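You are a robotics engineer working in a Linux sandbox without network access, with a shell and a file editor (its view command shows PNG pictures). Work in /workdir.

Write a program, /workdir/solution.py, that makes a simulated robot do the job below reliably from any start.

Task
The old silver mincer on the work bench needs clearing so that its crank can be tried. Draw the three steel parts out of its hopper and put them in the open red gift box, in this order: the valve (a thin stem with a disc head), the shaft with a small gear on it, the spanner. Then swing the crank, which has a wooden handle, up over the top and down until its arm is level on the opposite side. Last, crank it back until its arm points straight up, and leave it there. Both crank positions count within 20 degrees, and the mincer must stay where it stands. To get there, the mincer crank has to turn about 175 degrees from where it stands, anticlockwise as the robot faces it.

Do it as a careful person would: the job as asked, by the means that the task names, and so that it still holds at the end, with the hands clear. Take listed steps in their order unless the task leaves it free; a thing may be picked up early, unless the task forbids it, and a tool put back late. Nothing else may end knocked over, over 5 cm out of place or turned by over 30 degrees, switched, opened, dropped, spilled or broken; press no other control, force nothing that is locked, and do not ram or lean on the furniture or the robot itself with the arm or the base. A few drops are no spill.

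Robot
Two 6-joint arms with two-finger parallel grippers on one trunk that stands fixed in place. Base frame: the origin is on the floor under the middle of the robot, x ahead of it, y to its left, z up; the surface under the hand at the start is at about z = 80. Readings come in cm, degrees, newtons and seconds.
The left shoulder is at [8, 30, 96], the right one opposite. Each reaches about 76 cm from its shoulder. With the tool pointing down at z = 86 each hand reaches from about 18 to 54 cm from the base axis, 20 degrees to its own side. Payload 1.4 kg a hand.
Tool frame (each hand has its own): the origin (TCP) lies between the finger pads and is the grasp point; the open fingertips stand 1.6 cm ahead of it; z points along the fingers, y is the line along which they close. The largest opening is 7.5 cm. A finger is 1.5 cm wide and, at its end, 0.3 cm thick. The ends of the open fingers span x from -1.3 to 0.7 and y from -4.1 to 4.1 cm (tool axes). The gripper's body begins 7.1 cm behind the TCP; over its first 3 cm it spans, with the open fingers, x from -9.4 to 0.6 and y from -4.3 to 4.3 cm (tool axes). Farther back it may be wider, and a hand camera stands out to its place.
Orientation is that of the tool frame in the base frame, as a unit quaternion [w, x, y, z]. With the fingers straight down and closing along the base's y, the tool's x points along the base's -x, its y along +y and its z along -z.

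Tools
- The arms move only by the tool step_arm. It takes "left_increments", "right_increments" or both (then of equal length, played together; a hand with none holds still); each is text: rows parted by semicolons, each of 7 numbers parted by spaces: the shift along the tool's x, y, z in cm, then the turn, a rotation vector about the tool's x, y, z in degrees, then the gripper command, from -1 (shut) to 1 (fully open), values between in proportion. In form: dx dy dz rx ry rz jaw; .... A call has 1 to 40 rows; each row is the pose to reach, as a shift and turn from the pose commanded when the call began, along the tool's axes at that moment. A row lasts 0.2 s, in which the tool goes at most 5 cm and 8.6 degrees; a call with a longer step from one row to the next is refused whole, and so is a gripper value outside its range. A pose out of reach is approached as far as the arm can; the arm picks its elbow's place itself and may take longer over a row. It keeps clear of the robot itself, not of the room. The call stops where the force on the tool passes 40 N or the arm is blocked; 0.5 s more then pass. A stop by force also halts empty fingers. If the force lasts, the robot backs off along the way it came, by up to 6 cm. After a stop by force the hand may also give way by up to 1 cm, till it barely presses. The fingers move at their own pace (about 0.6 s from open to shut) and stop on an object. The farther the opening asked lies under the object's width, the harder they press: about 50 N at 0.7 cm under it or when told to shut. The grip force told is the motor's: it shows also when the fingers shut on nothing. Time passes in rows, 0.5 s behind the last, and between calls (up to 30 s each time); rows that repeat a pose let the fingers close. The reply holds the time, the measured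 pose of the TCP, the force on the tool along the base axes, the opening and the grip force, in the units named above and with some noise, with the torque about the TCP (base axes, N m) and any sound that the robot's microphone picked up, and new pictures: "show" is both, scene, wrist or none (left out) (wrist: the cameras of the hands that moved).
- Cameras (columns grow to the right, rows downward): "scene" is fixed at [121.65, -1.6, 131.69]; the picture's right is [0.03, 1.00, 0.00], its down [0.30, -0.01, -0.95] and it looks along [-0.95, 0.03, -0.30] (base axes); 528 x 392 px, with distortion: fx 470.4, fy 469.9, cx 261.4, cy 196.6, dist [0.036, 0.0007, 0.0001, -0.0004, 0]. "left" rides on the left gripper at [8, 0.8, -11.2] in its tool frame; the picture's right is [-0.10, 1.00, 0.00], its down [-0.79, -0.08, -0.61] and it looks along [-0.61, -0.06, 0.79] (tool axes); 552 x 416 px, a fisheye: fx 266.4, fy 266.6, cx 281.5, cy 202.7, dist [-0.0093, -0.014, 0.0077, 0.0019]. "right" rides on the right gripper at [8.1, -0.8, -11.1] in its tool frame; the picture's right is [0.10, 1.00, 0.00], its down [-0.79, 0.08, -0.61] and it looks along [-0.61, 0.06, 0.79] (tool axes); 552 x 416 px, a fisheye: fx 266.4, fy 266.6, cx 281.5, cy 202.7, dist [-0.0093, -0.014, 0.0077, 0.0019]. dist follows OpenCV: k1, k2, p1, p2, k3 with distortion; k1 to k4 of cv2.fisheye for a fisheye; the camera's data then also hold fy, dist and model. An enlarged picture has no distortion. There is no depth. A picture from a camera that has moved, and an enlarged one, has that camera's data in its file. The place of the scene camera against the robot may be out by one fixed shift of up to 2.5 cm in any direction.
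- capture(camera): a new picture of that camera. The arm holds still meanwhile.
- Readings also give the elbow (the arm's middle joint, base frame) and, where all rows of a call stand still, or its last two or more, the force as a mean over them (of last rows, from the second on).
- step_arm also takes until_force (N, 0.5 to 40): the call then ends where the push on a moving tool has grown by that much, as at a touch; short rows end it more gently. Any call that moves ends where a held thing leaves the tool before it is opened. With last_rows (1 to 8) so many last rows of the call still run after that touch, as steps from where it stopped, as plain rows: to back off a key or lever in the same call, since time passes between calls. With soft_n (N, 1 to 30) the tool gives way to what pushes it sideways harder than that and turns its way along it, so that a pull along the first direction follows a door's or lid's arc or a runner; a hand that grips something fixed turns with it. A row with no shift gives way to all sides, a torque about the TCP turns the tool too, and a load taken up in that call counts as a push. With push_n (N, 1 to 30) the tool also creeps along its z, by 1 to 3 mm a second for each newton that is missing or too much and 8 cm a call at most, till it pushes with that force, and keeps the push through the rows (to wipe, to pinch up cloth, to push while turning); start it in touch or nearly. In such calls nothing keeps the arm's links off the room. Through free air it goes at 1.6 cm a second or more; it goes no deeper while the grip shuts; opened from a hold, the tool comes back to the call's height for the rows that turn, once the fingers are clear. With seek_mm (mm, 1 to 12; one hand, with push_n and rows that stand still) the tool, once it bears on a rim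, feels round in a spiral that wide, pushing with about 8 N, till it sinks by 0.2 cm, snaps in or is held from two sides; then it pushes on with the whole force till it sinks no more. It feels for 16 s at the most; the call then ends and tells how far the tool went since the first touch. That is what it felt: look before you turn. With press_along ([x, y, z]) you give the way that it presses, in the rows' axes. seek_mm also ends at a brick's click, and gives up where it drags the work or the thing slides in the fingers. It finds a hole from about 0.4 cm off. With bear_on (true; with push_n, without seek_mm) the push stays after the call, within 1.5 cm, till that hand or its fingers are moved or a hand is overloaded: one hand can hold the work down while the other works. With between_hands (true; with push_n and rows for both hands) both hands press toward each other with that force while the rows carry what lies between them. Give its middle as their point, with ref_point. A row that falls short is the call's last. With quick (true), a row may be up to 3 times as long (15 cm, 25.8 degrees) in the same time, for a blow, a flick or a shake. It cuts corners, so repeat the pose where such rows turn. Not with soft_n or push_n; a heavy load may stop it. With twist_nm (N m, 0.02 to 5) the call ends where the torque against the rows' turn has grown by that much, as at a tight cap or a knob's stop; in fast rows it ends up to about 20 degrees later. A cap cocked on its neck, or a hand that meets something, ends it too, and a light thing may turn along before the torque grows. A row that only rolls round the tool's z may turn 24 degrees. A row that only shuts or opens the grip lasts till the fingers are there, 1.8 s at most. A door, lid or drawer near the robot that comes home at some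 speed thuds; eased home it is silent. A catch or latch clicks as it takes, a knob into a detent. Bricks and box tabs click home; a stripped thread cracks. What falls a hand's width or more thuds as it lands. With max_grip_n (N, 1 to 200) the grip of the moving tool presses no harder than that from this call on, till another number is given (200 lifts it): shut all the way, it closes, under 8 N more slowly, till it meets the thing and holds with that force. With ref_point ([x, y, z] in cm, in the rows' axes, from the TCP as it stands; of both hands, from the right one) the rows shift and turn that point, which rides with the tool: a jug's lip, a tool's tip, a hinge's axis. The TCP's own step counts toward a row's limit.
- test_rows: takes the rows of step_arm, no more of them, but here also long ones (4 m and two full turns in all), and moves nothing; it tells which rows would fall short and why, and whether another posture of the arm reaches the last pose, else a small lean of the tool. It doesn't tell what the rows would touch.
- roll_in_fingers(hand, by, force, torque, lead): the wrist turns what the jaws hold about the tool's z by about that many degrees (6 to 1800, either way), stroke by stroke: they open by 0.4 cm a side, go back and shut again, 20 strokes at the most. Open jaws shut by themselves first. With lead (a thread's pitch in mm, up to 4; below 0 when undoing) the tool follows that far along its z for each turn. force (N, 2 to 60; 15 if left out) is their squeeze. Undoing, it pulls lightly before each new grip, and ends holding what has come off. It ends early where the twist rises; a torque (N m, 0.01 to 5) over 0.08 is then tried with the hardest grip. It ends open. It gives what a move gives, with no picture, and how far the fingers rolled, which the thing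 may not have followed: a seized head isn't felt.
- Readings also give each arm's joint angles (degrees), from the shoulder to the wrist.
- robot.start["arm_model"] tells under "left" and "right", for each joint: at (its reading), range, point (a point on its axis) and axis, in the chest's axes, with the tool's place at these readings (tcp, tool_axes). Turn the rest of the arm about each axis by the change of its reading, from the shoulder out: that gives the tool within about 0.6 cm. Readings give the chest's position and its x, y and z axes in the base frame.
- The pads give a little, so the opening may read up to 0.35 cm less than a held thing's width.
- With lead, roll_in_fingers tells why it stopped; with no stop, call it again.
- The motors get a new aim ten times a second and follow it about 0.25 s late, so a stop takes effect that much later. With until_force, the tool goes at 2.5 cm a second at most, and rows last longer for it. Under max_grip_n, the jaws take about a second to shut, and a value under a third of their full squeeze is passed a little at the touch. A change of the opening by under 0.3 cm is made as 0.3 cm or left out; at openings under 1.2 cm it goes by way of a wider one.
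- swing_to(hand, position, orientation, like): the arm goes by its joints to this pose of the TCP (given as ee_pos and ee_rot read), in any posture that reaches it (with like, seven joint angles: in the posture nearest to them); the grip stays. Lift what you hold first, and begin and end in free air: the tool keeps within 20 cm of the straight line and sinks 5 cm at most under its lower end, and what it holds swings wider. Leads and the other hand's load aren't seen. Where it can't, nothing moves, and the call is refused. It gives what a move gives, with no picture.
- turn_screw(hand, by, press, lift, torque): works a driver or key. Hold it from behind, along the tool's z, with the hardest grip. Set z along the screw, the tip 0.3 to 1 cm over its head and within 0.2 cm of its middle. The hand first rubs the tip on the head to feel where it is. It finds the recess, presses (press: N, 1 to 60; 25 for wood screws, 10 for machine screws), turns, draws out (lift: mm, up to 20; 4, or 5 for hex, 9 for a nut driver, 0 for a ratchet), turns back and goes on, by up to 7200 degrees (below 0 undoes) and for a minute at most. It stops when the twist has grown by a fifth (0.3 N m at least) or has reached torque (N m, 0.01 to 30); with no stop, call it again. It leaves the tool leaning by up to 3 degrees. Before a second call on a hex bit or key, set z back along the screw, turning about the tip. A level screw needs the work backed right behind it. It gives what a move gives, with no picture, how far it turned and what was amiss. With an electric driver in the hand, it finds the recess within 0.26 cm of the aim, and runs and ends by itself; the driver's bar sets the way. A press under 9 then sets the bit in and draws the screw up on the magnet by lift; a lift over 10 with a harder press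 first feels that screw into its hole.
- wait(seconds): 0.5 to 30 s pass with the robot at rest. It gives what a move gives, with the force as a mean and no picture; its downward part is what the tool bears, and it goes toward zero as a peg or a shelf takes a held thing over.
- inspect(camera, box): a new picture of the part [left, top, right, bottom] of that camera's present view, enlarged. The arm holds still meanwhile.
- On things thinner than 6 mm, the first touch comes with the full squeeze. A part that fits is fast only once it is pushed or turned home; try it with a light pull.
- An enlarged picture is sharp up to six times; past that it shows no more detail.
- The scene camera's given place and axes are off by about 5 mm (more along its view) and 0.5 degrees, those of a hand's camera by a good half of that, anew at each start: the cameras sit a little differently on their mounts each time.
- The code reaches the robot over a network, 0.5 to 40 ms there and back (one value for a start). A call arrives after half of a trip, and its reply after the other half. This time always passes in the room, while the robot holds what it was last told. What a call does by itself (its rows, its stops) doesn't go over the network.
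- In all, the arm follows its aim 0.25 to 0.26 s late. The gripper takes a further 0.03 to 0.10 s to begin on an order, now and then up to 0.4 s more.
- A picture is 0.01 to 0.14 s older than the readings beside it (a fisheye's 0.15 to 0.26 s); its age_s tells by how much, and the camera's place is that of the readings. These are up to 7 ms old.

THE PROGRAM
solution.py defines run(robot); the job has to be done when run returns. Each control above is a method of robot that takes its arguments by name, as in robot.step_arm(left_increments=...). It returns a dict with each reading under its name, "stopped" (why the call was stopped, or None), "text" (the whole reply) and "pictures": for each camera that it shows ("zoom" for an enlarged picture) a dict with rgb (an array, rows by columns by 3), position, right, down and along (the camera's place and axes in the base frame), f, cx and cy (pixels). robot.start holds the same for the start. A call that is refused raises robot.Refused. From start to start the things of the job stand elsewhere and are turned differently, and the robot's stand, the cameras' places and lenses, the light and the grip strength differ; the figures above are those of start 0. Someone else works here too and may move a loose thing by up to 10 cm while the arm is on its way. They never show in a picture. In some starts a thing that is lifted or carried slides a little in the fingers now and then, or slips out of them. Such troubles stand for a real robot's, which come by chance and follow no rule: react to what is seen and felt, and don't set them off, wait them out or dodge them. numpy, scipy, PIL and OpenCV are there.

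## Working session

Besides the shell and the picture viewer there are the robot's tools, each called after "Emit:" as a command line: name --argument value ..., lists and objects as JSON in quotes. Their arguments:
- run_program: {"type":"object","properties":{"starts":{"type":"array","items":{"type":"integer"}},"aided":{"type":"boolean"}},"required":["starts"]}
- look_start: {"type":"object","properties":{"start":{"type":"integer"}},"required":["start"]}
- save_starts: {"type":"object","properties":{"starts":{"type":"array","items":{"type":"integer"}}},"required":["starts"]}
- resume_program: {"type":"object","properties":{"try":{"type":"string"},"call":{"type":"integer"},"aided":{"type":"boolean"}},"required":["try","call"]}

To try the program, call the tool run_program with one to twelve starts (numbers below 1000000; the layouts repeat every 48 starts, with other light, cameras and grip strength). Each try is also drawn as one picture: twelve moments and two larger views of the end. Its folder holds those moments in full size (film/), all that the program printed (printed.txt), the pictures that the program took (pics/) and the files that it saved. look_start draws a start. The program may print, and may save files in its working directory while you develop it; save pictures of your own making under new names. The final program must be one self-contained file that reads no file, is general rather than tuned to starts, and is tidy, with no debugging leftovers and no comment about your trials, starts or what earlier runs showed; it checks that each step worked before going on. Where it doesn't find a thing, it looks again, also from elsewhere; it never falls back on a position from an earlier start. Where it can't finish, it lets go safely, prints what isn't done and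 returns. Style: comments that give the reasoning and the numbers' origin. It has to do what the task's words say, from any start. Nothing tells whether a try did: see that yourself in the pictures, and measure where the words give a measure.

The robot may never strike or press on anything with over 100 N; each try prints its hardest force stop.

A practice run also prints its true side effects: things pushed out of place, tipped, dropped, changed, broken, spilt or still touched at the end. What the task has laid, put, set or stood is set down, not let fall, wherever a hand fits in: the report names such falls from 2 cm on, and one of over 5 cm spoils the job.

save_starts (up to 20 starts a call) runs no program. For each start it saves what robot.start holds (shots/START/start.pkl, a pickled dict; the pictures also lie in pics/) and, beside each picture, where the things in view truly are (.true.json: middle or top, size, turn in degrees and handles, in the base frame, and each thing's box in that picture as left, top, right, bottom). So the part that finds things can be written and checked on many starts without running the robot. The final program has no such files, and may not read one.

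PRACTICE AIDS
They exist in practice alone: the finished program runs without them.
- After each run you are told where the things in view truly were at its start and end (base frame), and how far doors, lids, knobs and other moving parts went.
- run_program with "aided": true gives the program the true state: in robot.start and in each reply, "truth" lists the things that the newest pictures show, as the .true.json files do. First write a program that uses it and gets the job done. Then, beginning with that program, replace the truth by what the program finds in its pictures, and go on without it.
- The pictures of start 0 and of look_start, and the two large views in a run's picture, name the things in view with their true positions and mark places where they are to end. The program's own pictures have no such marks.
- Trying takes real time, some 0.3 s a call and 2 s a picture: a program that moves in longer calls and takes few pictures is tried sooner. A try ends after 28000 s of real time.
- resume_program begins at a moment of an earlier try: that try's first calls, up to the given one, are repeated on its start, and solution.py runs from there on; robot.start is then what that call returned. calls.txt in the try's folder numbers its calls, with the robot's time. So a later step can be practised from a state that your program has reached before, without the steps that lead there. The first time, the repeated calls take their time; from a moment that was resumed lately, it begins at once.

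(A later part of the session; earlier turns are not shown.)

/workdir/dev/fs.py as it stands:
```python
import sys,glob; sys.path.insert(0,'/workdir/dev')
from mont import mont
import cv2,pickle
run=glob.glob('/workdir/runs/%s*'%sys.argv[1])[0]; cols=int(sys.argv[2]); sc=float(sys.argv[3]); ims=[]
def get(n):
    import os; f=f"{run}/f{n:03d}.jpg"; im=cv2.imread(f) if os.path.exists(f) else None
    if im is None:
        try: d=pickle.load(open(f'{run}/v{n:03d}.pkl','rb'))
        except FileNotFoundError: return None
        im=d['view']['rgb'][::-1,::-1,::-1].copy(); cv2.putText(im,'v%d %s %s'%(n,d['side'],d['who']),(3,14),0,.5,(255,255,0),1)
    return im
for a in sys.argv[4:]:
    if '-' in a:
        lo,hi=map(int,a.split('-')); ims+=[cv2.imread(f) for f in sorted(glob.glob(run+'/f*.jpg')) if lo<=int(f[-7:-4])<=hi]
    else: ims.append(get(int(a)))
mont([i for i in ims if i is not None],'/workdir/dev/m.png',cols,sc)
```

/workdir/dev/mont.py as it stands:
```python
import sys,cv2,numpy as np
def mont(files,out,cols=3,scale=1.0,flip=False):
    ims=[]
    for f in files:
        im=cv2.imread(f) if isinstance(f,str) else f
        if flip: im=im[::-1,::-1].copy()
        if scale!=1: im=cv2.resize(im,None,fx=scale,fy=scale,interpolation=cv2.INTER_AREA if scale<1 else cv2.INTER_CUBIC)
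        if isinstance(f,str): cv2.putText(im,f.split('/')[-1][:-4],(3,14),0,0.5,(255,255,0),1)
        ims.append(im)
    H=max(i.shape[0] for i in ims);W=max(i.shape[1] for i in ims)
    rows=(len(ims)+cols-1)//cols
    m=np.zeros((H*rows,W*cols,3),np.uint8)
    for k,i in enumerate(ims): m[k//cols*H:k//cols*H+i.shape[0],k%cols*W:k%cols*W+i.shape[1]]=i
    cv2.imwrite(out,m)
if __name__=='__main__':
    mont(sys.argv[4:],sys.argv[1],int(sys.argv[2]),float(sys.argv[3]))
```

Emit:
run_program --starts '[110,115,116,117,119,55]' --aided true

```text
start 110: the program ran to its end; ended at 304 s after 230 calls; force stops 0; side effects: none; picture: runs/024_start110/film.png
truly, at the start (base frame, cm): engine valve middle [63.3, 5.3, 97.8], turned 65.0 degrees; gift box middle [58.1, -31.2, 84.8], turned 13.0 degrees; pinion shaft middle [59.8, 1.8, 98.0], turned 65.0 degrees; old spanner middle [62.0, 5.2, 97.5], turned 65.0 degrees; mincer crank middle [52.6, -6.6, 91.9], turned to -56.8 degrees (shut 0.0, open 360.0); strap drawer middle [55.7, -30.0, 66.9], slid to 0.0 (shut 0.0, open 32.0); tag drawer middle [55.7, 20.5, 66.9], slid to 0.0 (shut 0.0, open 32.0); ribbon bracelet middle [67.5, 29.0, 81.1], turned -90.0 degrees; leather key fob middle [70.0, -25.9, 80.3], turned -90.0 degrees; brown fob key ring middle [70.0, -21.8, 80.3], turned to -0.1 degrees (shut -120.0, open 120.0); mincer ornament middle [65.8, 4.9, 87.8], turned 90.0 degrees; corded bracelet middle [70.0, -44.0, 80.8], turned -90.0 degrees; sponge middle [70.0, 45.0, 81.6]; care card middle [68.5, -12.2, 80.1], turned -90.0 degrees; mincer ring nut middle [67.3, 5.1, 90.7], turned to 0.0 degrees (shut 0.0, open 120.0); leather key fob middle [76.5, -25.9, 80.3], turned -90.0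 degrees
truly, at the end (base frame, cm): engine valve middle [57.5, -31.0, 81.4], turned 53.0 degrees; gift box middle [58.1, -31.2, 84.8], turned 13.0 degrees; pinion shaft middle [56.8, -28.9, 81.5], turned -63.0 degrees; mincer crank middle [52.5, 5.5, 102.4], turned to 28.2 degrees (shut 0.0, open 360.0); ribbon bracelet middle [67.5, 29.0, 81.1], turned -90.0 degrees; mincer ornament middle [65.7, 4.8, 87.8], turned 88.0 degrees; corded bracelet middle [70.0, -44.0, 80.8], turned -90.0 degrees; mincer ring nut middle [67.2, 4.9, 90.7], turned to 0.0 degrees (shut 0.0, open 120.0); sponge middle [70.0, 45.0, 81.6]; leather key fob middle [70.0, -25.9, 80.3], turned -90.0 degrees; leather strap middle [66.5, -65.0, 80.2], turned -92.0 degrees; tag drawer middle [55.7, 20.5, 66.9], slid to 0.0 (shut 0.0, open 32.0); brown fob key ring middle [70.0, -21.8, 80.3], turned to -0.1 degrees (shut -120.0, open 120.0); box lid middle [79.2, 26.0, 83.2], turned -86.0 degrees; strap drawer middle [55.7, -30.0, 66.9], slid to 0.0 (shut 0.0, open 32.0)
truly, parts that move: mincer crank turns from 0 (shut) to 360 (open) degrees: -56.8 at the start, -57.5 to 116.8 on the way, 28.2 at the end; strap drawer slides from 0 (shut) to 320 (open) mm: 0 at the start, 0 to 0 on the way, 0 at the end; tag drawer slides from 0 (shut) to 320 (open) mm: 0 at the start, 0 to 0 on the way, 0 at the end; brown fob key ring turns from -120 (shut) to 120 (open) degrees: -0.1 at the start, -0.1 to -0.1 on the way, -0.1 at the end; mincer ring nut turns from 0 (shut) to 120 (open) degrees: 0 at the start, 0 to 0 on the way, 0 at the end; press lever turns from 0 (shut) to 63 (open) degrees: -0 at the start, -0 to -0 on the way, -0 at the end; press ram slides from 0 (shut) to 30 (open) mm: 0 at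 the start, 0 to 0 on the way, 0 at the end; teal fob rivet slides from 0 (shut) to 3 (open) mm: 0 at the start, 0 to 0 on the way, 0 at the end
Done: the three parts are in the gift box, and the crank has been over and stands upright.

start 115: the program ran to its end; ended at 296 s after 220 calls; force stops 0; side effects: none; picture: runs/024_start115/film.png
truly, at the start (base frame, cm): engine valve middle [73.3, 5.3, 97.8], turned 65.0 degrees; gift box middle [59.5, -26.2, 84.8], turned -14.0 degrees; pinion shaft middle [69.8, 1.8, 98.0], turned 65.0 degrees; old spanner middle [72.0, 5.2, 97.5], turned 65.0 degrees; mincer crank middle [62.6, -6.6, 91.9], turned to -56.8 degrees (shut 0.0, open 360.0); strap drawer middle [65.7, -30.0, 66.9], slid to 0.0 (shut 0.0, open 32.0); tag drawer middle [65.7, 20.5, 66.9], slid to 0.0 (shut 0.0, open 32.0); ribbon bracelet middle [77.5, 29.0, 81.1], turned -90.0 degrees; leather key fob middle [80.0, -25.9, 80.3], turned -90.0 degrees; mincer ornament middle [75.8, 4.9, 87.8], turned 90.0 degrees; corded bracelet middle [80.0, -44.0, 80.8], turned -90.0 degrees; sponge middle [80.0, 45.0, 81.6]; care card middle [78.5, -12.2, 80.1], turned -90.0 degrees
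truly, at the end (base frame, cm): engine valve middle [59.0, -26.0, 81.4], turned 72.0 degrees; gift box middle [59.5, -26.2, 84.8], turned -14.0 degrees; pinion shaft middle [60.4, -24.0, 81.5], turned 101.0 degrees; mincer crank middle [62.5, 5.4, 102.4], turned to 28.3 degrees (shut 0.0, open 360.0); ribbon bracelet middle [77.5, 29.0, 81.1], turned -90.0 degrees; mincer ornament middle [75.8, 4.9, 87.8], turned 89.0 degrees; corded bracelet middle [80.0, -44.0, 80.8], turned -90.0 degrees; mincer ring nut middle [77.3, 5.0, 90.7], turned to 0.0 degrees (shut 0.0, open 120.0); leather key fob middle [80.0, -25.9, 80.3], turned -90.0 degrees; sponge middle [80.0, 45.0, 81.6]; brown fob key ring middle [80.0, -21.8, 80.3], turned to -0.1 degrees (shut -120.0, open 120.0); leather strap middle [76.5, -65.0, 80.2], turned -92.0 degrees; ribbon bracelet middle [87.5, -35.0, 81.2], turned -90.0 degrees; strap drawer middle [65.7, -30.0, 66.9], slid to 0.0 (shut 0.0, open 32.0); tag drawer middle [65.7, 20.5, 66.9], slid to 0.0 (shut 0.0, open 32.0)
truly, parts that move: mincer crank turns from 0 (shut) to 360 (open) degrees: -56.8 at the start, -57.6 to 117.6 on the way, 28.3 at the end; strap drawer slides from 0 (shut) to 320 (open) mm: 0 at the start, 0 to 0 on the way, 0 at the end; tag drawer slides from 0 (shut) to 320 (open) mm: 0 at the start, 0 to 0 on the way, 0 at the end; mincer ring nut turns from 0 (shut) to 120 (open) degrees: 0 at the start, 0 to 0 on the way, 0 at the end; brown fob key ring turns from -120 (shut) to 120 (open) degrees: -0.1 at the start, -0.1 to -0.1 on the way, -0.1 at the end; teal fob rivet slides from 0 (shut) to 3 (open) mm: 0 at the start, 0 to 0 on the way, 0 at the end; teal fob key ring turns from -120 (shut) to 120 (open) degrees: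 -0.1 at the start, -0.1 to -0.1 on the way, -0.1 at the end; brown fob rivet slides from 0 (shut) to 3 (open) mm: 0 at the start, 0 to 0 on the way, 0 at the end
Done: the three parts are in the gift box, and the crank has been over and stands upright.

start 116: the program ran to its end; ended at 303 s after 229 calls; force stops 0; side effects: none; picture: runs/024_start116/film.png
truly, at the start (base frame, cm): engine valve middle [68.3, 5.3, 97.8], turned 65.0 degrees; gift box middle [60.0, -38.2, 84.8], turned 43.0 degrees; pinion shaft middle [64.8, 1.8, 98.0], turned 65.0 degrees; old spanner middle [67.0, 5.2, 97.5], turned 65.0 degrees; mincer crank middle [57.6, -6.6, 91.9], turned to -56.8 degrees (shut 0.0, open 360.0); strap drawer middle [60.7, -30.0, 66.9], slid to 0.0 (shut 0.0, open 32.0); tag drawer middle [60.7, 20.5, 66.9], slid to 0.0 (shut 0.0, open 32.0); ribbon bracelet middle [72.5, 29.0, 81.1], turned -90.0 degrees; leather key fob middle [75.0, -25.9, 80.3], turned -90.0 degrees; brown fob key ring middle [75.0, -21.8, 80.3], turned to -0.1 degrees (shut -120.0, open 120.0); mincer ornament middle [70.8, 4.9, 87.8], turned 90.0 degrees; corded bracelet middle [75.0, -44.0, 80.8], turned -90.0 degrees; sponge middle [75.0, 45.0, 81.6]; care card middle [73.5, -12.2, 80.1], turned -90.0 degrees; mincer ring nut middle [72.3, 5.1, 90.7], turned to 0.0 degrees (shut 0.0, open 120.0); leather key fob middle [81.5, -25.9, 80.3], turned -90.0 degrees
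truly, at the end (base frame, cm): engine valve middle [59.9, -38.0, 81.4], turned 46.0 degrees; gift box middle [60.0, -38.2, 84.8], turned 43.0 degrees; pinion shaft middle [62.0, -36.4, 81.5], turned 78.0 degrees; old spanner middle [61.1, -39.4, 81.9], turned -43.0 degrees; mincer crank middle [57.5, 5.4, 102.4], turned to 28.1 degrees (shut 0.0, open 360.0); ribbon bracelet middle [72.5, 29.0, 81.1], turned -90.0 degrees; mincer ornament middle [70.7, 4.8, 87.8], turned 89.0 degrees; corded bracelet middle [75.0, -44.0, 80.8], turned -90.0 degrees; mincer ring nut middle [72.3, 4.9, 90.7], turned to 0.0 degrees (shut 0.0, open 120.0); sponge middle [75.0, 45.0, 81.6]; leather key fob middle [75.0, -25.9, 80.3], turned -90.0 degrees; leather strap middle [71.5, -65.0, 80.2], turned -92.0 degrees; tag drawer middle [60.7, 20.5, 66.9], slid to 0.0 (shut 0.0, open 32.0); brown fob key ring middle [75.0, -21.8, 80.3], turned to -0.1 degrees (shut -120.0, open 120.0); box lid middle [84.2, 26.0, 83.2], turned -86.0 degrees; strap drawer middle [60.7, -30.0, 66.9], slid to 0.0 (shut 0.0, open 32.0)
truly, parts that move: mincer crank turns from 0 (shut) to 360 (open) degrees: -56.8 at the start, -57.2 to 117 on the way, 28.1 at the end; strap drawer slides from 0 (shut) to 320 (open) mm: 0 at the start, 0 to 0 on the way, 0 at the end; tag drawer slides from 0 (shut) to 320 (open) mm: 0 at the start, 0 to 0 on the way, 0 at the end; brown fob key ring turns from -120 (shut) to 120 (open) degrees: -0.1 at the start, -0.1 to -0.1 on the way, -0.1 at the end; mincer ring nut turns from 0 (shut) to 120 (open) degrees: 0 at the start, 0 to 0 on the way, 0 at the end; brown fob rivet slides from 0 (shut) to 3 (open) mm: 0 at the start, 0 to 0 on the way, 0 at the end; press ram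 slides from 0 (shut) to 30 (open) mm: 0 at the start, 0 to 0 on the way, 0 at the end; teal fob rivet slides from 0 (shut) to 3 (open) mm: 0 at the start, 0 to 0 on the way, 0 at the end
Done: the three parts are in the gift box, and the crank has been over and stands upright.

start 117: the program ran to its end; ended at 310 s after 228 calls; force stops 0; side effects: none; picture: runs/024_start117/film.png
truly, at the start (base frame, cm): engine valve middle [73.3, 5.3, 97.8], turned 65.0 degrees; gift box middle [54.3, -17.8, 84.8], turned 21.0 degrees; pinion shaft middle [69.8, 1.8, 98.0], turned 65.0 degrees; old spanner middle [72.0, 5.2, 97.5], turned 65.0 degrees; mincer crank middle [62.6, -6.6, 91.9], turned to -56.8 degrees (shut 0.0, open 360.0); strap drawer middle [65.7, -30.0, 66.9], slid to 0.0 (shut 0.0, open 32.0); tag drawer middle [65.7, 20.5, 66.9], slid to 0.0 (shut 0.0, open 32.0); ribbon bracelet middle [77.5, 29.0, 81.1], turned -90.0 degrees; leather key fob middle [80.0, -25.9, 80.3], turned -90.0 degrees; mincer ornament middle [75.8, 4.9, 87.8], turned 90.0 degrees; sponge middle [80.0, 45.0, 81.6]; care card middle [78.5, -12.2, 80.1], turned -90.0 degrees; corded bracelet middle [80.0, -44.0, 80.8], turned -90.0 degrees
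truly, at the end (base frame, cm): engine valve middle [55.9, -19.2, 81.4], turned -46.0 degrees; gift box middle [54.6, -17.7, 84.8], turned 21.0 degrees; pinion shaft middle [54.4, -14.5, 81.6], turned -97.0 degrees; mincer crank middle [62.5, 5.7, 102.4], turned to 29.0 degrees (shut 0.0, open 360.0); ribbon bracelet middle [77.5, 29.0, 81.1], turned -90.0 degrees; mincer ornament middle [75.7, 4.8, 87.8], turned 88.0 degrees; mincer ring nut middle [77.2, 4.9, 90.7], turned to 0.0 degrees (shut 0.0, open 120.0); corded bracelet middle [80.0, -44.0, 80.8], turned -90.0 degrees; sponge middle [80.0, 45.0, 81.6]; leather key fob middle [80.0, -25.9, 80.3], turned -90.0 degrees; leather strap middle [76.5, -65.0, 80.2], turned -92.0 degrees; tag drawer middle [65.7, 20.5, 66.9], slid to 0.0 (shut 0.0, open 32.0)
truly, parts that move: mincer crank turns from 0 (shut) to 360 (open) degrees: -56.8 at the start, -57.5 to 117.2 on the way, 29 at the end; strap drawer slides from 0 (shut) to 320 (open) mm: 0 at the start, 0 to 0 on the way, 0 at the end; tag drawer slides from 0 (shut) to 320 (open) mm: 0 at the start, 0 to 0 on the way, 0 at the end; mincer ring nut turns from 0 (shut) to 120 (open) degrees: 0 at the start, 0 to 0 on the way, 0 at the end; brown fob key ring turns from -120 (shut) to 120 (open) degrees: -0.1 at the start, -0.1 to -0.1 on the way, -0.1 at the end; teal fob key ring turns from -120 (shut) to 120 (open) degrees: -0.1 at the start, -0.1 to -0.1 on the way, -0.1 at the end; brown fob rivet slides from 0 (shut) to 3 (open) mm: 0 at the start, 0 to 0 on the way, 0 at the end; teal fob rivet slides from 0 (shut) to 3 (open) mm: 0 at the start, 0 to 0 on the way, 0 at the end
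Done: the three parts are in the gift box, and the crank has been over and stands upright.

start 119: the program ran to its end; ended at 332 s after 245 calls; force stops 0; side effects: none; picture: runs/024_start119/film.png
truly, at the start (base frame, cm): engine valve middle [73.3, 5.3, 97.8], turned 65.0 degrees; gift box middle [58.1, -14.7, 84.8], turned -71.0 degrees; pinion shaft middle [69.8, 1.8, 98.0], turned 65.0 degrees; old spanner middle [72.0, 5.2, 97.5], turned 65.0 degrees; mincer crank middle [62.6, -6.6, 91.9], turned to -56.8 degrees (shut 0.0, open 360.0); strap drawer middle [65.7, -30.0, 66.9], slid to 0.0 (shut 0.0, open 32.0); tag drawer middle [65.7, 20.5, 66.9], slid to 0.0 (shut 0.0, open 32.0); ribbon bracelet middle [77.5, 29.0, 81.1], turned -90.0 degrees; leather key fob middle [80.0, -25.9, 80.3], turned -90.0 degrees; mincer ornament middle [75.8, 4.9, 87.8], turned 90.0 degrees; care card middle [78.5, -12.2, 80.1], turned -90.0 degrees; sponge middle [80.0, 45.0, 81.6]
truly, at the end (base frame, cm): engine valve middle [57.1, -15.8, 81.4], turned -58.0 degrees; gift box middle [57.7, -14.8, 84.8], turned -71.0 degrees; mincer crank middle [62.5, 5.3, 102.4], turned to 28.0 degrees (shut 0.0, open 360.0); ribbon bracelet middle [77.5, 29.0, 81.1], turned -90.0 degrees; mincer ornament middle [75.8, 4.8, 87.8], turned 89.0 degrees; corded bracelet middle [80.0, -44.0, 80.8], turned -90.0 degrees; mincer ring nut middle [77.3, 5.0, 90.7], turned to 0.0 degrees (shut 0.0, open 120.0); leather key fob middle [80.0, -25.9, 80.3], turned -90.0 degrees; sponge middle [80.0, 45.0, 81.6]; brown fob key ring middle [80.0, -21.8, 80.3], turned to -0.1 degrees (shut -120.0, open 120.0); leather strap middle [76.5, -65.0, 80.2], turned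 -92.0 degrees; ribbon bracelet middle [87.5, -35.0, 81.2], turned -90.0 degrees; tag drawer middle [65.7, 20.5, 66.9], slid to 0.0 (shut 0.0, open 32.0); strap drawer middle [65.7, -30.0, 66.9], slid to 0.0 (shut 0.0, open 32.0); box lid middle [89.2, 26.0, 83.2], turned -86.0 degrees; leather strap middle [82.0, -63.0, 80.2], turned -90.0 degrees
truly, parts that move: mincer crank turns from 0 (shut) to 360 (open) degrees: -56.8 at the start, -57.4 to 119.6 on the way, 28 at the end; strap drawer slides from 0 (shut) to 320 (open) mm: 0 at the start, 0 to 0 on the way, 0 at the end; tag drawer slides from 0 (shut) to 320 (open) mm: 0 at the start, 0 to 0 on the way, 0 at the end; mincer ring nut turns from 0 (shut) to 120 (open) degrees: 0 at the start, 0 to 0 on the way, 0 at the end; brown fob key ring turns from -120 (shut) to 120 (open) degrees: -0.1 at the start, -0.1 to -0.1 on the way, -0.1 at the end; teal fob key ring turns from -120 (shut) to 120 (open) degrees: -0.1 at the start, -0.1 to -0.1 on the way, -0.1 at the end; brown fob rivet slides from 0 (shut) to 3 (open) mm: 0 at the start, 0 to 0 on the way, 0 at the end; cash box key turns from 0 (shut) to 90 (open) degrees: -0 at the start, -0 to -0 on the way, -0 at the end
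Done: the three parts are in the gift box, and the crank has been over and stands upright.

start 55: the program ran to its end; ended at 312 s after 239 calls; force stops 0; side effects: none; picture: runs/024_start55/film.png
truly, at the start (base frame, cm): engine valve middle [68.3, 0.3, 97.8], turned 65.0 degrees; gift box middle [66.6, -37.0, 84.8], turned 175.0 degrees; pinion shaft middle [64.8, -3.2, 98.0], turned 65.0 degrees; old spanner middle [67.0, 0.2, 97.5], turned 65.0 degrees; mincer crank middle [57.6, -11.6, 91.9], turned to -56.8 degrees (shut 0.0, open 360.0); strap drawer middle [60.7, -35.0, 66.9], slid to 0.0 (shut 0.0, open 32.0); tag drawer middle [60.7, 15.5, 66.9], slid to 0.0 (shut 0.0, open 32.0); ribbon bracelet middle [72.5, 24.0, 81.1], turned -90.0 degrees; leather key fob middle [75.0, -30.9, 80.3], turned -90.0 degrees; brown fob key ring middle [75.0, -26.8, 80.3], turned to -0.1 degrees (shut -120.0, open 120.0); care card middle [73.5, -17.2, 80.1], turned -90.0 degrees; sponge middle [75.0, 40.0, 81.6]; mincer ornament middle [70.8, -0.1, 87.8], turned 90.0 degrees; corded bracelet middle [75.0, -49.0, 80.8], turned -90.0 degrees; leather key fob middle [81.5, -30.9, 80.3], turned -90.0 degrees; mincer ring nut middle [72.3, 0.1, 90.7], turned to 0.0 degrees (shut 0.0, open 120.0)
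truly, at the end (base frame, cm): engine valve middle [66.2, -38.4, 81.4], turned 73.0 degrees; gift box middle [66.6, -37.0, 84.8], turned 175.0 degrees; mincer crank middle [57.5, 1.0, 102.4], turned to 31.0 degrees (shut 0.0, open 360.0); ribbon bracelet middle [72.5, 24.0, 81.1], turned -90.0 degrees; mincer ornament middle [70.7, -0.2, 87.8], turned 89.0 degrees; corded bracelet middle [75.0, -49.0, 80.8], turned -90.0 degrees; sponge middle [75.0, 40.0, 81.6]; leather key fob middle [75.0, -30.9, 80.3], turned -90.0 degrees; mincer ring nut middle [72.2, -0.1, 90.7], turned to 0.0 degrees (shut 0.0, open 120.0); brown fob key ring middle [75.0, -26.8, 80.3], turned to -0.1 degrees (shut -120.0, open 120.0); strap drawer middle [60.7, -35.0, 66.9], slid to 0.0 (shut 0.0, open 32.0)
truly, parts that move: mincer crank turns from 0 (shut) to 360 (open) degrees: -56.8 at the start, -57.4 to 112.5 on the way, 31 at the end; strap drawer slides from 0 (shut) to 320 (open) mm: 0 at the start, 0 to 0 on the way, 0 at the end; tag drawer slides from 0 (shut) to 320 (open) mm: 0 at the start, 0 to 0 on the way, 0 at the end; brown fob key ring turns from -120 (shut) to 120 (open) degrees: -0.1 at the start, -0.1 to -0.1 on the way, -0.1 at the end; mincer ring nut turns from 0 (shut) to 120 (open) degrees: 0 at the start, 0 to 0 on the way, 0 at the end; brown fob rivet slides from 0 (shut) to 3 (open) mm: 0 at the start, 0 to 0 on the way, 0 at the end; press ram slides from 0 (shut) to 30 (open) mm: 0 at the start, 0 to 0 on the way, 0 at the end; press lever turns from 0 (shut) to 63 (open) degrees: -0 at the start, -0 to -0 on the way, -0 at the end
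Done: the three parts are in the gift box, and the crank has been over and stands upright.
```

```bash
cd /workdir && python dev/sm.py 024; grep -h "NOTE measure" runs/024*/log.txt | awk '{$1="";$2="";print}' | tr -d '[]' | awk '{printf "%s,%s,%s/%s  ", $1,$2,$3,$5} NR%3==0{print ""}'; grep -A7 "> ease_out" runs/024_start117/log.txt | cut -c1-140 | head -9
```

```text
== 024_start110
    find_crank 5.4 6.3 35.9 90.9 | laying 0.87 0.87 0.79 0.75 0.81 0.79 | descend -0.4 0.0 -0.3 -0.2 -0.0 -0.3 | see_near_end 0.003 0.001 0.035 | dist #44:53 #77:15 | search_floor True False False | swing 45>40.6 84>82.7 126>125.2 169>168.5 183>182.3 132>138.1 93>93.6 87>87.7 | push_crank 180.1 90.5
    see_mincer 29(#139 chi4)
== 024_start115
    find_crank 3.8 6.8 42.9 90.8 | laying 0.87 0.83 0.82 0.78 0.8 0.76 | descend 0.1 -0.1 0.1 -0.1 0.2 0.3 | see_near_end 0.001 0.001 0.004 | dist #46:50 #114:11 | search_floor True False False | swing 50>45.3 90>89.0 131>130.8 176>174.8 183>182.9 133>141.1 97>98.2 87>87.8 | push_crank 181.1 90.1
    see_mincer 32(#145 chi2)
== 024_start116
    find_crank 6.5 6.4 37.1 90.4 | laying 0.88 0.86 0.82 0.79 0.75 0.74 | descend 0.4 0.1 0.1 -0.0 0.1 0.7 | see_near_end 0.001 0.001 0.037 | dist #44:25 #108:21 | search_floor True False True | swing 45>40.8 85>83.8 127>126.3 170>169.1 183>182.1 132>138.7 94>94.9 87>87.0 | push_crank 180.1 90.1
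    see_mincer 30(#111 chi2) 26(#139 chi9)
== 024_start117
    find_crank 6.3 4.9 45.5 91.7 | laying 0.85 0.9 0.76 0.74 0.67 0.67 | descend -0.2 0.1 0.2 0.2 -0.0 0.2 | see_near_end 0.002 0.002 0.002 | dist #46:28 | search_floor True False False | swing 55>48.9 93>91.2 134>133.1 177>176.3 183>182.7 132>140.8 96>96.9 87>87.8 | push_crank 180.3 91.1
    see_mincer 31(#145 chi3)
    see_held 40(#24 chi33) 22(#26 chi11) 37(#58 chi28)
== 024_start119
    find_crank 4.9 5.6 38.9 90.0 | laying -inf 0.61 0.62 0.62 -inf 0.75 0.81 -inf 0.64 0.66 | descend 0.4 0.1 -0.3 0.2 0.3 0.0 | see_near_end 0.004 0.0 0.023 | dist #49:36 #83:25 #84:17 #117:18 | search_floor True True True | swing 45>40.7 86>83.5 126>127.0 171>171.2 183>183.0 133>140.4 95>96.2 87>87.4 | push_crank 181.0 90.5
    see_mincer 31(#148 chi3)
    see_held 00(#26 chi0) 19(#61 chi22) 45(#63 chi27) 24(#66 chi25) 13(#67 chi1) 47(#95 chi22) 60(#103 chi23)
    see_near_end 30(#80 chi0)
== 024_start55
    find_crank 5.4 6.0 45.3 93.8 | laying 0.75 0.75 0.61 0.6 0.72 0.62 | descend -0.3 0.2 0.0 0.3 0.1 0.1 | see_near_end 0.0 0.0 0.007 | dist #44:27 #108:11 | search_floor True False False | swing 55>49.5 93>91.2 135>134.4 178>177.9 128>134.8 89>89.6 | push_crank 176.2 92.5
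0.01,-0.01,-0.14/0.31  0.02,-0.25,-0.04/0.57  0.01,-0.14,-0.06/-1.01  
0.01,-0.23,-0.08/0.49  0.03,-0.26,-0.22/-0.48  0.01,-0.29,0.09/-0.29  
0.01,0.,0.03/0.53  0.01,-0.24,-0.25/-0.96  0.01,-0.06,-0.01/-0.25  
-0.,0.71,0.21/0.74  0.03,-0.09,-0.12/-0.19  -0.02,0.,-0.16/-1.31  
0.03,0.28,0.14/0.25  -0.04,0.97,0.18/-0.72  0.04,0.09,0.17/0.37  
0.01,-0.07,-0.17/0.23  0.03,-0.03,-0.15/-0.1  -0.02,-0.07,0.19/-0.91  
> ease_out left [0.18 0.41 0.89] (2, 2, 2, 3, 3, 4, 4, 5)
      33.1 l n7 p [ 73.31   7.91 102.87] w 3.25/0.0 g 58 F [-4.8  1.4 -4.5] lead [ 0.73 -1.91 -1.58 -3.23  0.24 -0.72]  
      35.0 l n7 p [ 73.3    7.98 103.02] w 3.25/0.0 g 58 F [-5.1 -1.3 -4.7] lead [ 0.9  -1.95 -1.84 -3.51  0.29 -0.74]  
      36.9 l n7 p [ 73.72   8.73 104.76] w 3.25/0.0 g 58 F [-2.  -0.5 -2.3] lead [ 0.21 -1.63 -0.75 -2.8   0.51 -0.49]  
      38.8 l n7 p [ 74.3   10.16 109.42] w 3.25/0.0 g 57 F [-1.5 -0.5 -4.3] lead [ 0.14 -1.05 -1.01 -0.04 -0.15 -0.27]  
      40.8 l n7 p [ 75.34  12.21 112.69] w 3.25/0.0 g 58 F [-11.5   1.5  -3.6] lead [ 0.12  0.32 -0.18 -0.48  0.27 -0.56]  
  move left draw [ 75.31  12.22 112.94] err [ 0.03 -0.01 -0.25] 0.8 slack 2.6
      41.9 l n3 p [ 67.75  14.76 112.44] w 3.25/0.0 g 58 F [ 9.9 -0.7  1. ] lead [ 0.28 -0.76  1.03 -1.42 -0.3  -0.47]  
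--
```

```bash
cd /workdir && grep "see_held\|see_loose" runs/024_start117/log.txt | head -9 | cut -c1-130; grep "see_held\|see_loose" runs/024_start119/log.txt | sed -n 10,18p | cut -c1-130; python dev/fs.py 024_start117 5 0.5 22-33; cp dev/m.png dev/m1.png;  python dev/fs.py 024_start119 5 0.5 57-70; python dev/mont.py dev/m.png 1 1 dev/m1.png dev/m.png
```

```text
  fit 21 see_loose q 0.57 n 205 score 86 d [-0.16  0.26  0.2 ] [ 0.85  1.63 -0.82] chi 0.6 (0.6s)
  fit 23 see_held q 0.41 n 192 score 44 d [-0.31 -1.88 -1.32] [1.07 2.58 0.24] chi 12.0 (0.8s)
  fit 24 see_held q 0.40 n 177 score 28 d [ 0.74 -0.37  0.19] [-0.64 -4.63  3.18] chi 33.0 (0.2s)
  fit 26 see_held q 0.22 n 159 score 5 d [-0.24 -0.04 -1.3 ] [0.22 1.94 0.55] chi 11.4 (0.6s)
  fit 27 see_held q 0.59 n 207 score 89 d [-0.18  0.1  -0.04] [-0.09  1.   -0.36] chi 4.6 (0.2s)
  fit 29 see_held q 0.44 n 165 score 46 d [ 0.31 -0.39 -0.26] [0.28 1.36 0.07] chi 4.6 (0.9s)
  fit 30 see_held q 0.37 n 173 score 32 d [ 0.39 -0.06  0.34] [ 0.44 -1.21  0.05] chi 11.3 (0.2s)
  fit 32 see_held q 0.55 n 163 score 58 d [-1.2  -0.58 -1.26] [ 0.22  2.38 -1.34] chi 12.4 (0.9s)
  fit 33 see_held q 0.37 n 164 score 32 d [ 0.53  0.64 -0.15] [ 1.19  0.08 -0.12] chi 7.1 (0.2s)
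  fit 58 see_loose q 0.47 n 166 score 53 d [0.09 0.36 0.21] [ 0.42  0.34 -1.1 ] chi 1.1 (0.6s)
  fit 60 see_held q 0.39 n 336 score 72 d [-0.93 -1.39 -0.45] [-1.1   2.83  0.15] chi 18.0 (0.7s)
  fit 61 see_held q 0.19 n 199 score -4 d [-0.05  0.63  0.07] [ 1.34 -1.43  0.19] chi 22.0 (0.2s)
  fit 63 see_held q 0.45 n 85 score 12 d [-0.46 -0.31 -0.63] [-1.15  3.44 -0.84] chi 26.6 (1.1s)
  fit 64 see_held q 0.47 n 164 score 52 d [0.02 0.01 0.  ] [ 0.14 -0.12 -0.09] chi 0.1 (0.1s)
  fit 66 see_held q 0.24 n 143 score -0 d [-0.8   1.07 -0.06] [-1.01  0.85  0.67] chi 25.0 (0.9s)
  fit 67 see_held q 0.13 n 221 score -6 d [ 0.15 -0.15 -0.05] [ 0.1   0.15 -0.23] chi 0.9 (0.2s)
  fit 69 see_held q 0.43 n 108 score 29 d [-0.47 -0.36 -0.07] [ 1.11 -0.03 -0.54] chi 4.2 (0.8s)
  fit 70 see_held q 0.53 n 191 score 69 d [ 0.74  0.42 -0.73] [-1.59  0.24  0.46] chi 9.5 (0.2s)
```

View /workdir/dev/m.png

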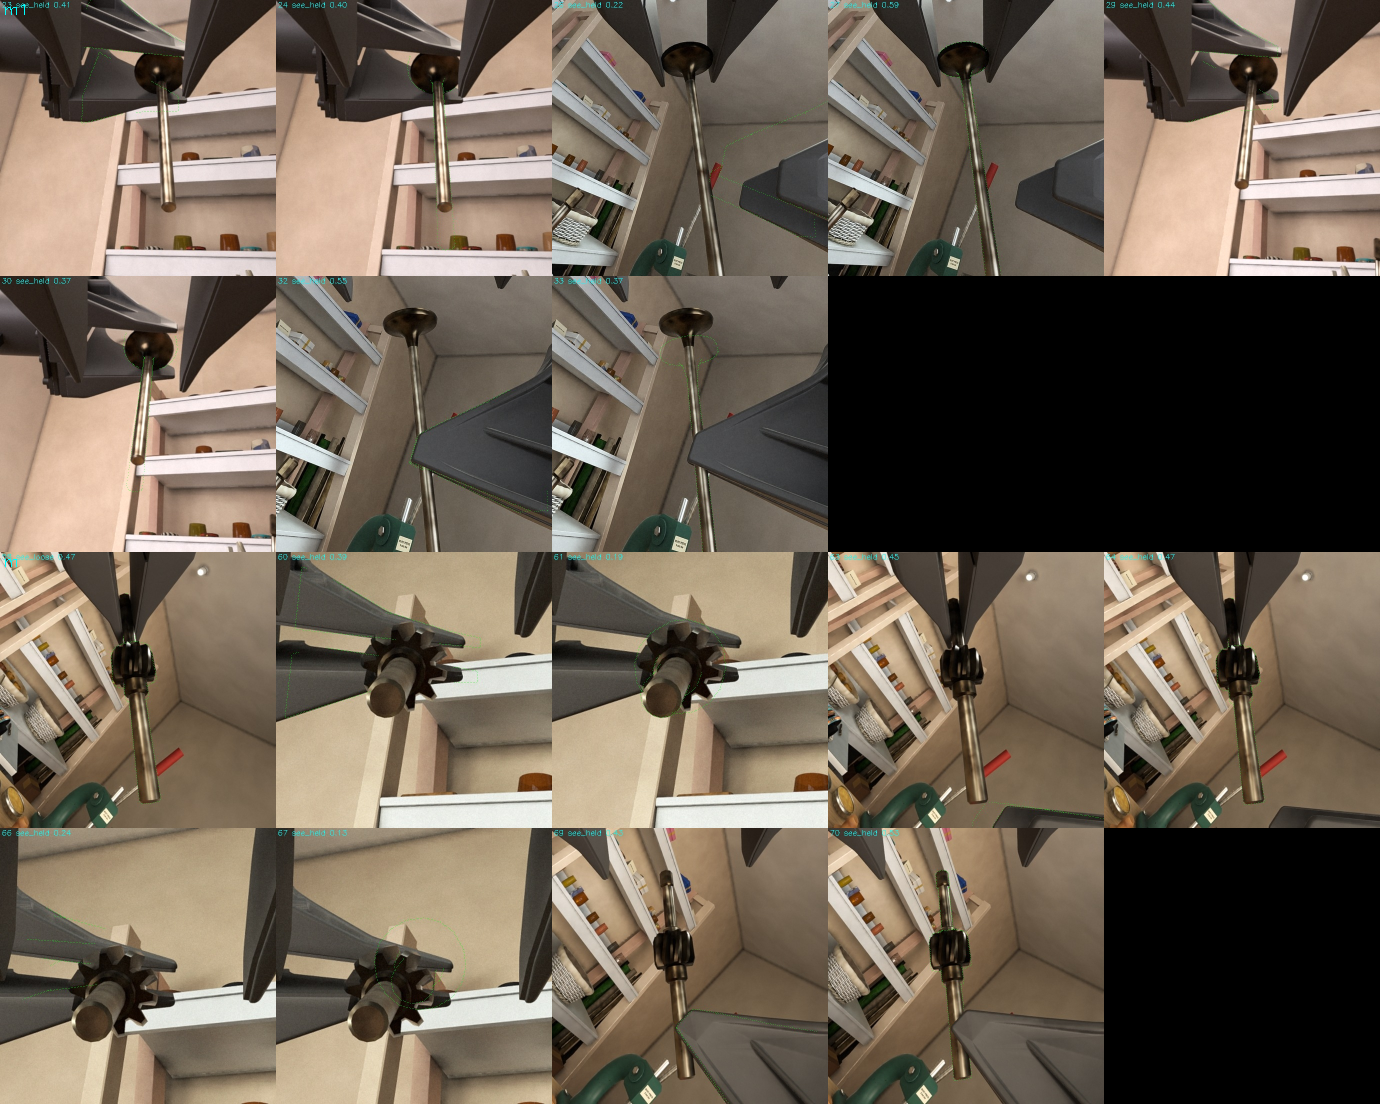

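```bash
cd /workdir && python - <<'E'
import cv2,numpy as np,sys
sys.path.insert(0,'dev'); from mont import mont
ims=[]
for f in ('024_start117/f023','024_start117/f029','024_start119/f060','024_start116/f023'):
    im=cv2.imread('runs/%s.jpg'%f); g=(im[...,1].astype(int)-im[...,[0,2]].max(2)>45); im=np.uint8(255*(im/255)**.6); im[cv2.dilate(np.uint8(g),np.ones((2,2)))>0]=(0,255,0); ims.append(im)
mont(ims,'dev/m.png',2,1.1)
E
for r in runs/02[34]*; do echo -n "${r:5} "; grep "see_held" $r/log.txt | awk '{printf "%s:%d ", substr($5,3),$(NF-1)} NR%8==0{printf "| "}' | cut -c1-200; echo; done
```

```text
023_start108 57:5 59:10 58:4 57:1 57:3 61:6 42:0 57:2 | 56:6 42:30 64:11 46:3 58:5 43:15 47:3 54:10 | 59:3 54:8 65:6 65:1 58:7 49:11 46:2 57:0 | 

023_start109 53:6 65:3 64:5 60:0 56:4 62:1 46:1 64:0 | 62:1 43:5 65:9 47:1 54:2 40:8 47:2 61:6 | 62:1 53:6 63:4 58:1 59:9 52:11 47:2 59:1 | 

023_start110 
023_start111 55:3 61:5 64:8 63:0 57:5 66:2 45:2 63:0 | 58:2 40:16 64:6 52:1 56:5 42:5 55:2 62:9 | 62:0 53:8 65:7 63:1 60:5 49:12 55:1 60:2 | 

023_start113 49:4 64:5 64:8 64:0 58:7 63:8 48:2 64:2 | 59:9 48:15 68:9 48:0 58:5 41:8 50:4 62:12 | 63:5 57:11 66:11 58:1 56:9 58:14 60:9 60:1 | 

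023_start115 
023_start116 54:1 65:7 65:4 59:0 59:3 59:5 49:0 60:0 | 59:4 37:12 61:7 47:1 59:1 40:13 50:2 55:7 | 58:5 52:17 65:14 62:1 56:7 53:7 51:1 56:2 | 

023_start117 40:14 38:25 24:9 59:2 47:4 44:10 53:7 44:22 | 42:8 30:11 66:16 51:1 54:1 42:6 57:3 54:3 | 58:4 54:14 69:6 62:1 55:4 52:5 63:5 58:1 | 

023_start119 53:3 57:17 00:0 67:2 51:3 58:4 41:3 65:1 | 43:14 24:23 36:4 48:0 42:22 12:5 40:1 56:6 | 56:8 49:18 34:3 66:3 48:21 50:16 50:2 58:1 | 

023_start120 56:1 53:2 64:2 62:0 55:1 53:2 43:2 63:0 | 54:1 42:10 66:2 50:1 57:1 36:5 52:7 58:1 | 62:2 49:2 63:9 63:0 59:15 50:14 58:8 61:1 | 62:5 65:3 

023_start121 53:3 69:5 63:7 66:0 54:7 67:3 58:9 66:0 | 55:1 45:5 66:5 50:1 52:2 41:3 46:3 59:1 | 60:2 52:14 62:8 64:1 56:7 54:12 56:1 58:1 | 

023_start55 51:5 61:7 63:10 59:0 57:6 60:0 51:1 58:1 | 53:3 41:23 53:3 45:1 50:8 37:9 54:1 55:10 | 60:3 54:11 68:10 61:1 59:12 56:8 51:3 56:3 | 

024_start110 53:2 60:1 64:5 65:0 57:2 59:1 49:2 64:0 | 55:2 44:18 65:5 51:1 52:1 43:11 53:2 61:4 | 63:2 43:20 66:6 62:1 58:5 52:10 52:2 60:6 | 

024_start115 53:4 63:3 60:5 57:0 57:11 62:3 46:2 59:1 | 52:4 35:13 64:7 48:1 55:2 42:9 51:4 52:10 | 63:5 48:15 62:12 59:1 54:13 62:8 46:2 55:4 | 

024_start116 52:3 59:4 62:4 59:0 59:2 57:4 49:0 60:1 | 64:3 34:16 67:15 48:2 53:0 37:11 53:1 54:5 | 61:2 46:8 68:6 59:1 59:3 43:5 52:1 57:1 | 

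024_start117 41:12 40:33 22:11 59:4 44:4 37:11 55:12 37:7 | 46:8 37:27 68:5 51:6 51:1 42:9 51:2 55:6 | 45:4 48:14 67:3 60:2 53:4 51:8 63:6 54:1 | 

024_start119 53:5 58:3 00:0 62:1 50:4 54:2 38:1 69:2 | 39:18 19:22 45:26 47:0 24:25 13:0 43:4 53:9 | 52:10 47:21 62:16 65:5 51:5 50:18 60:23 57:4 | 

024_start55 51:3 63:6 61:5 62:0 56:5 60:1 53:2 59:1 | 49:4 36:12 66:10 48:1 56:6 44:8 52:1 56:9 | 60:3 55:8 61:2 69:0 57:4 51:4 66:10 62:0 | 
```

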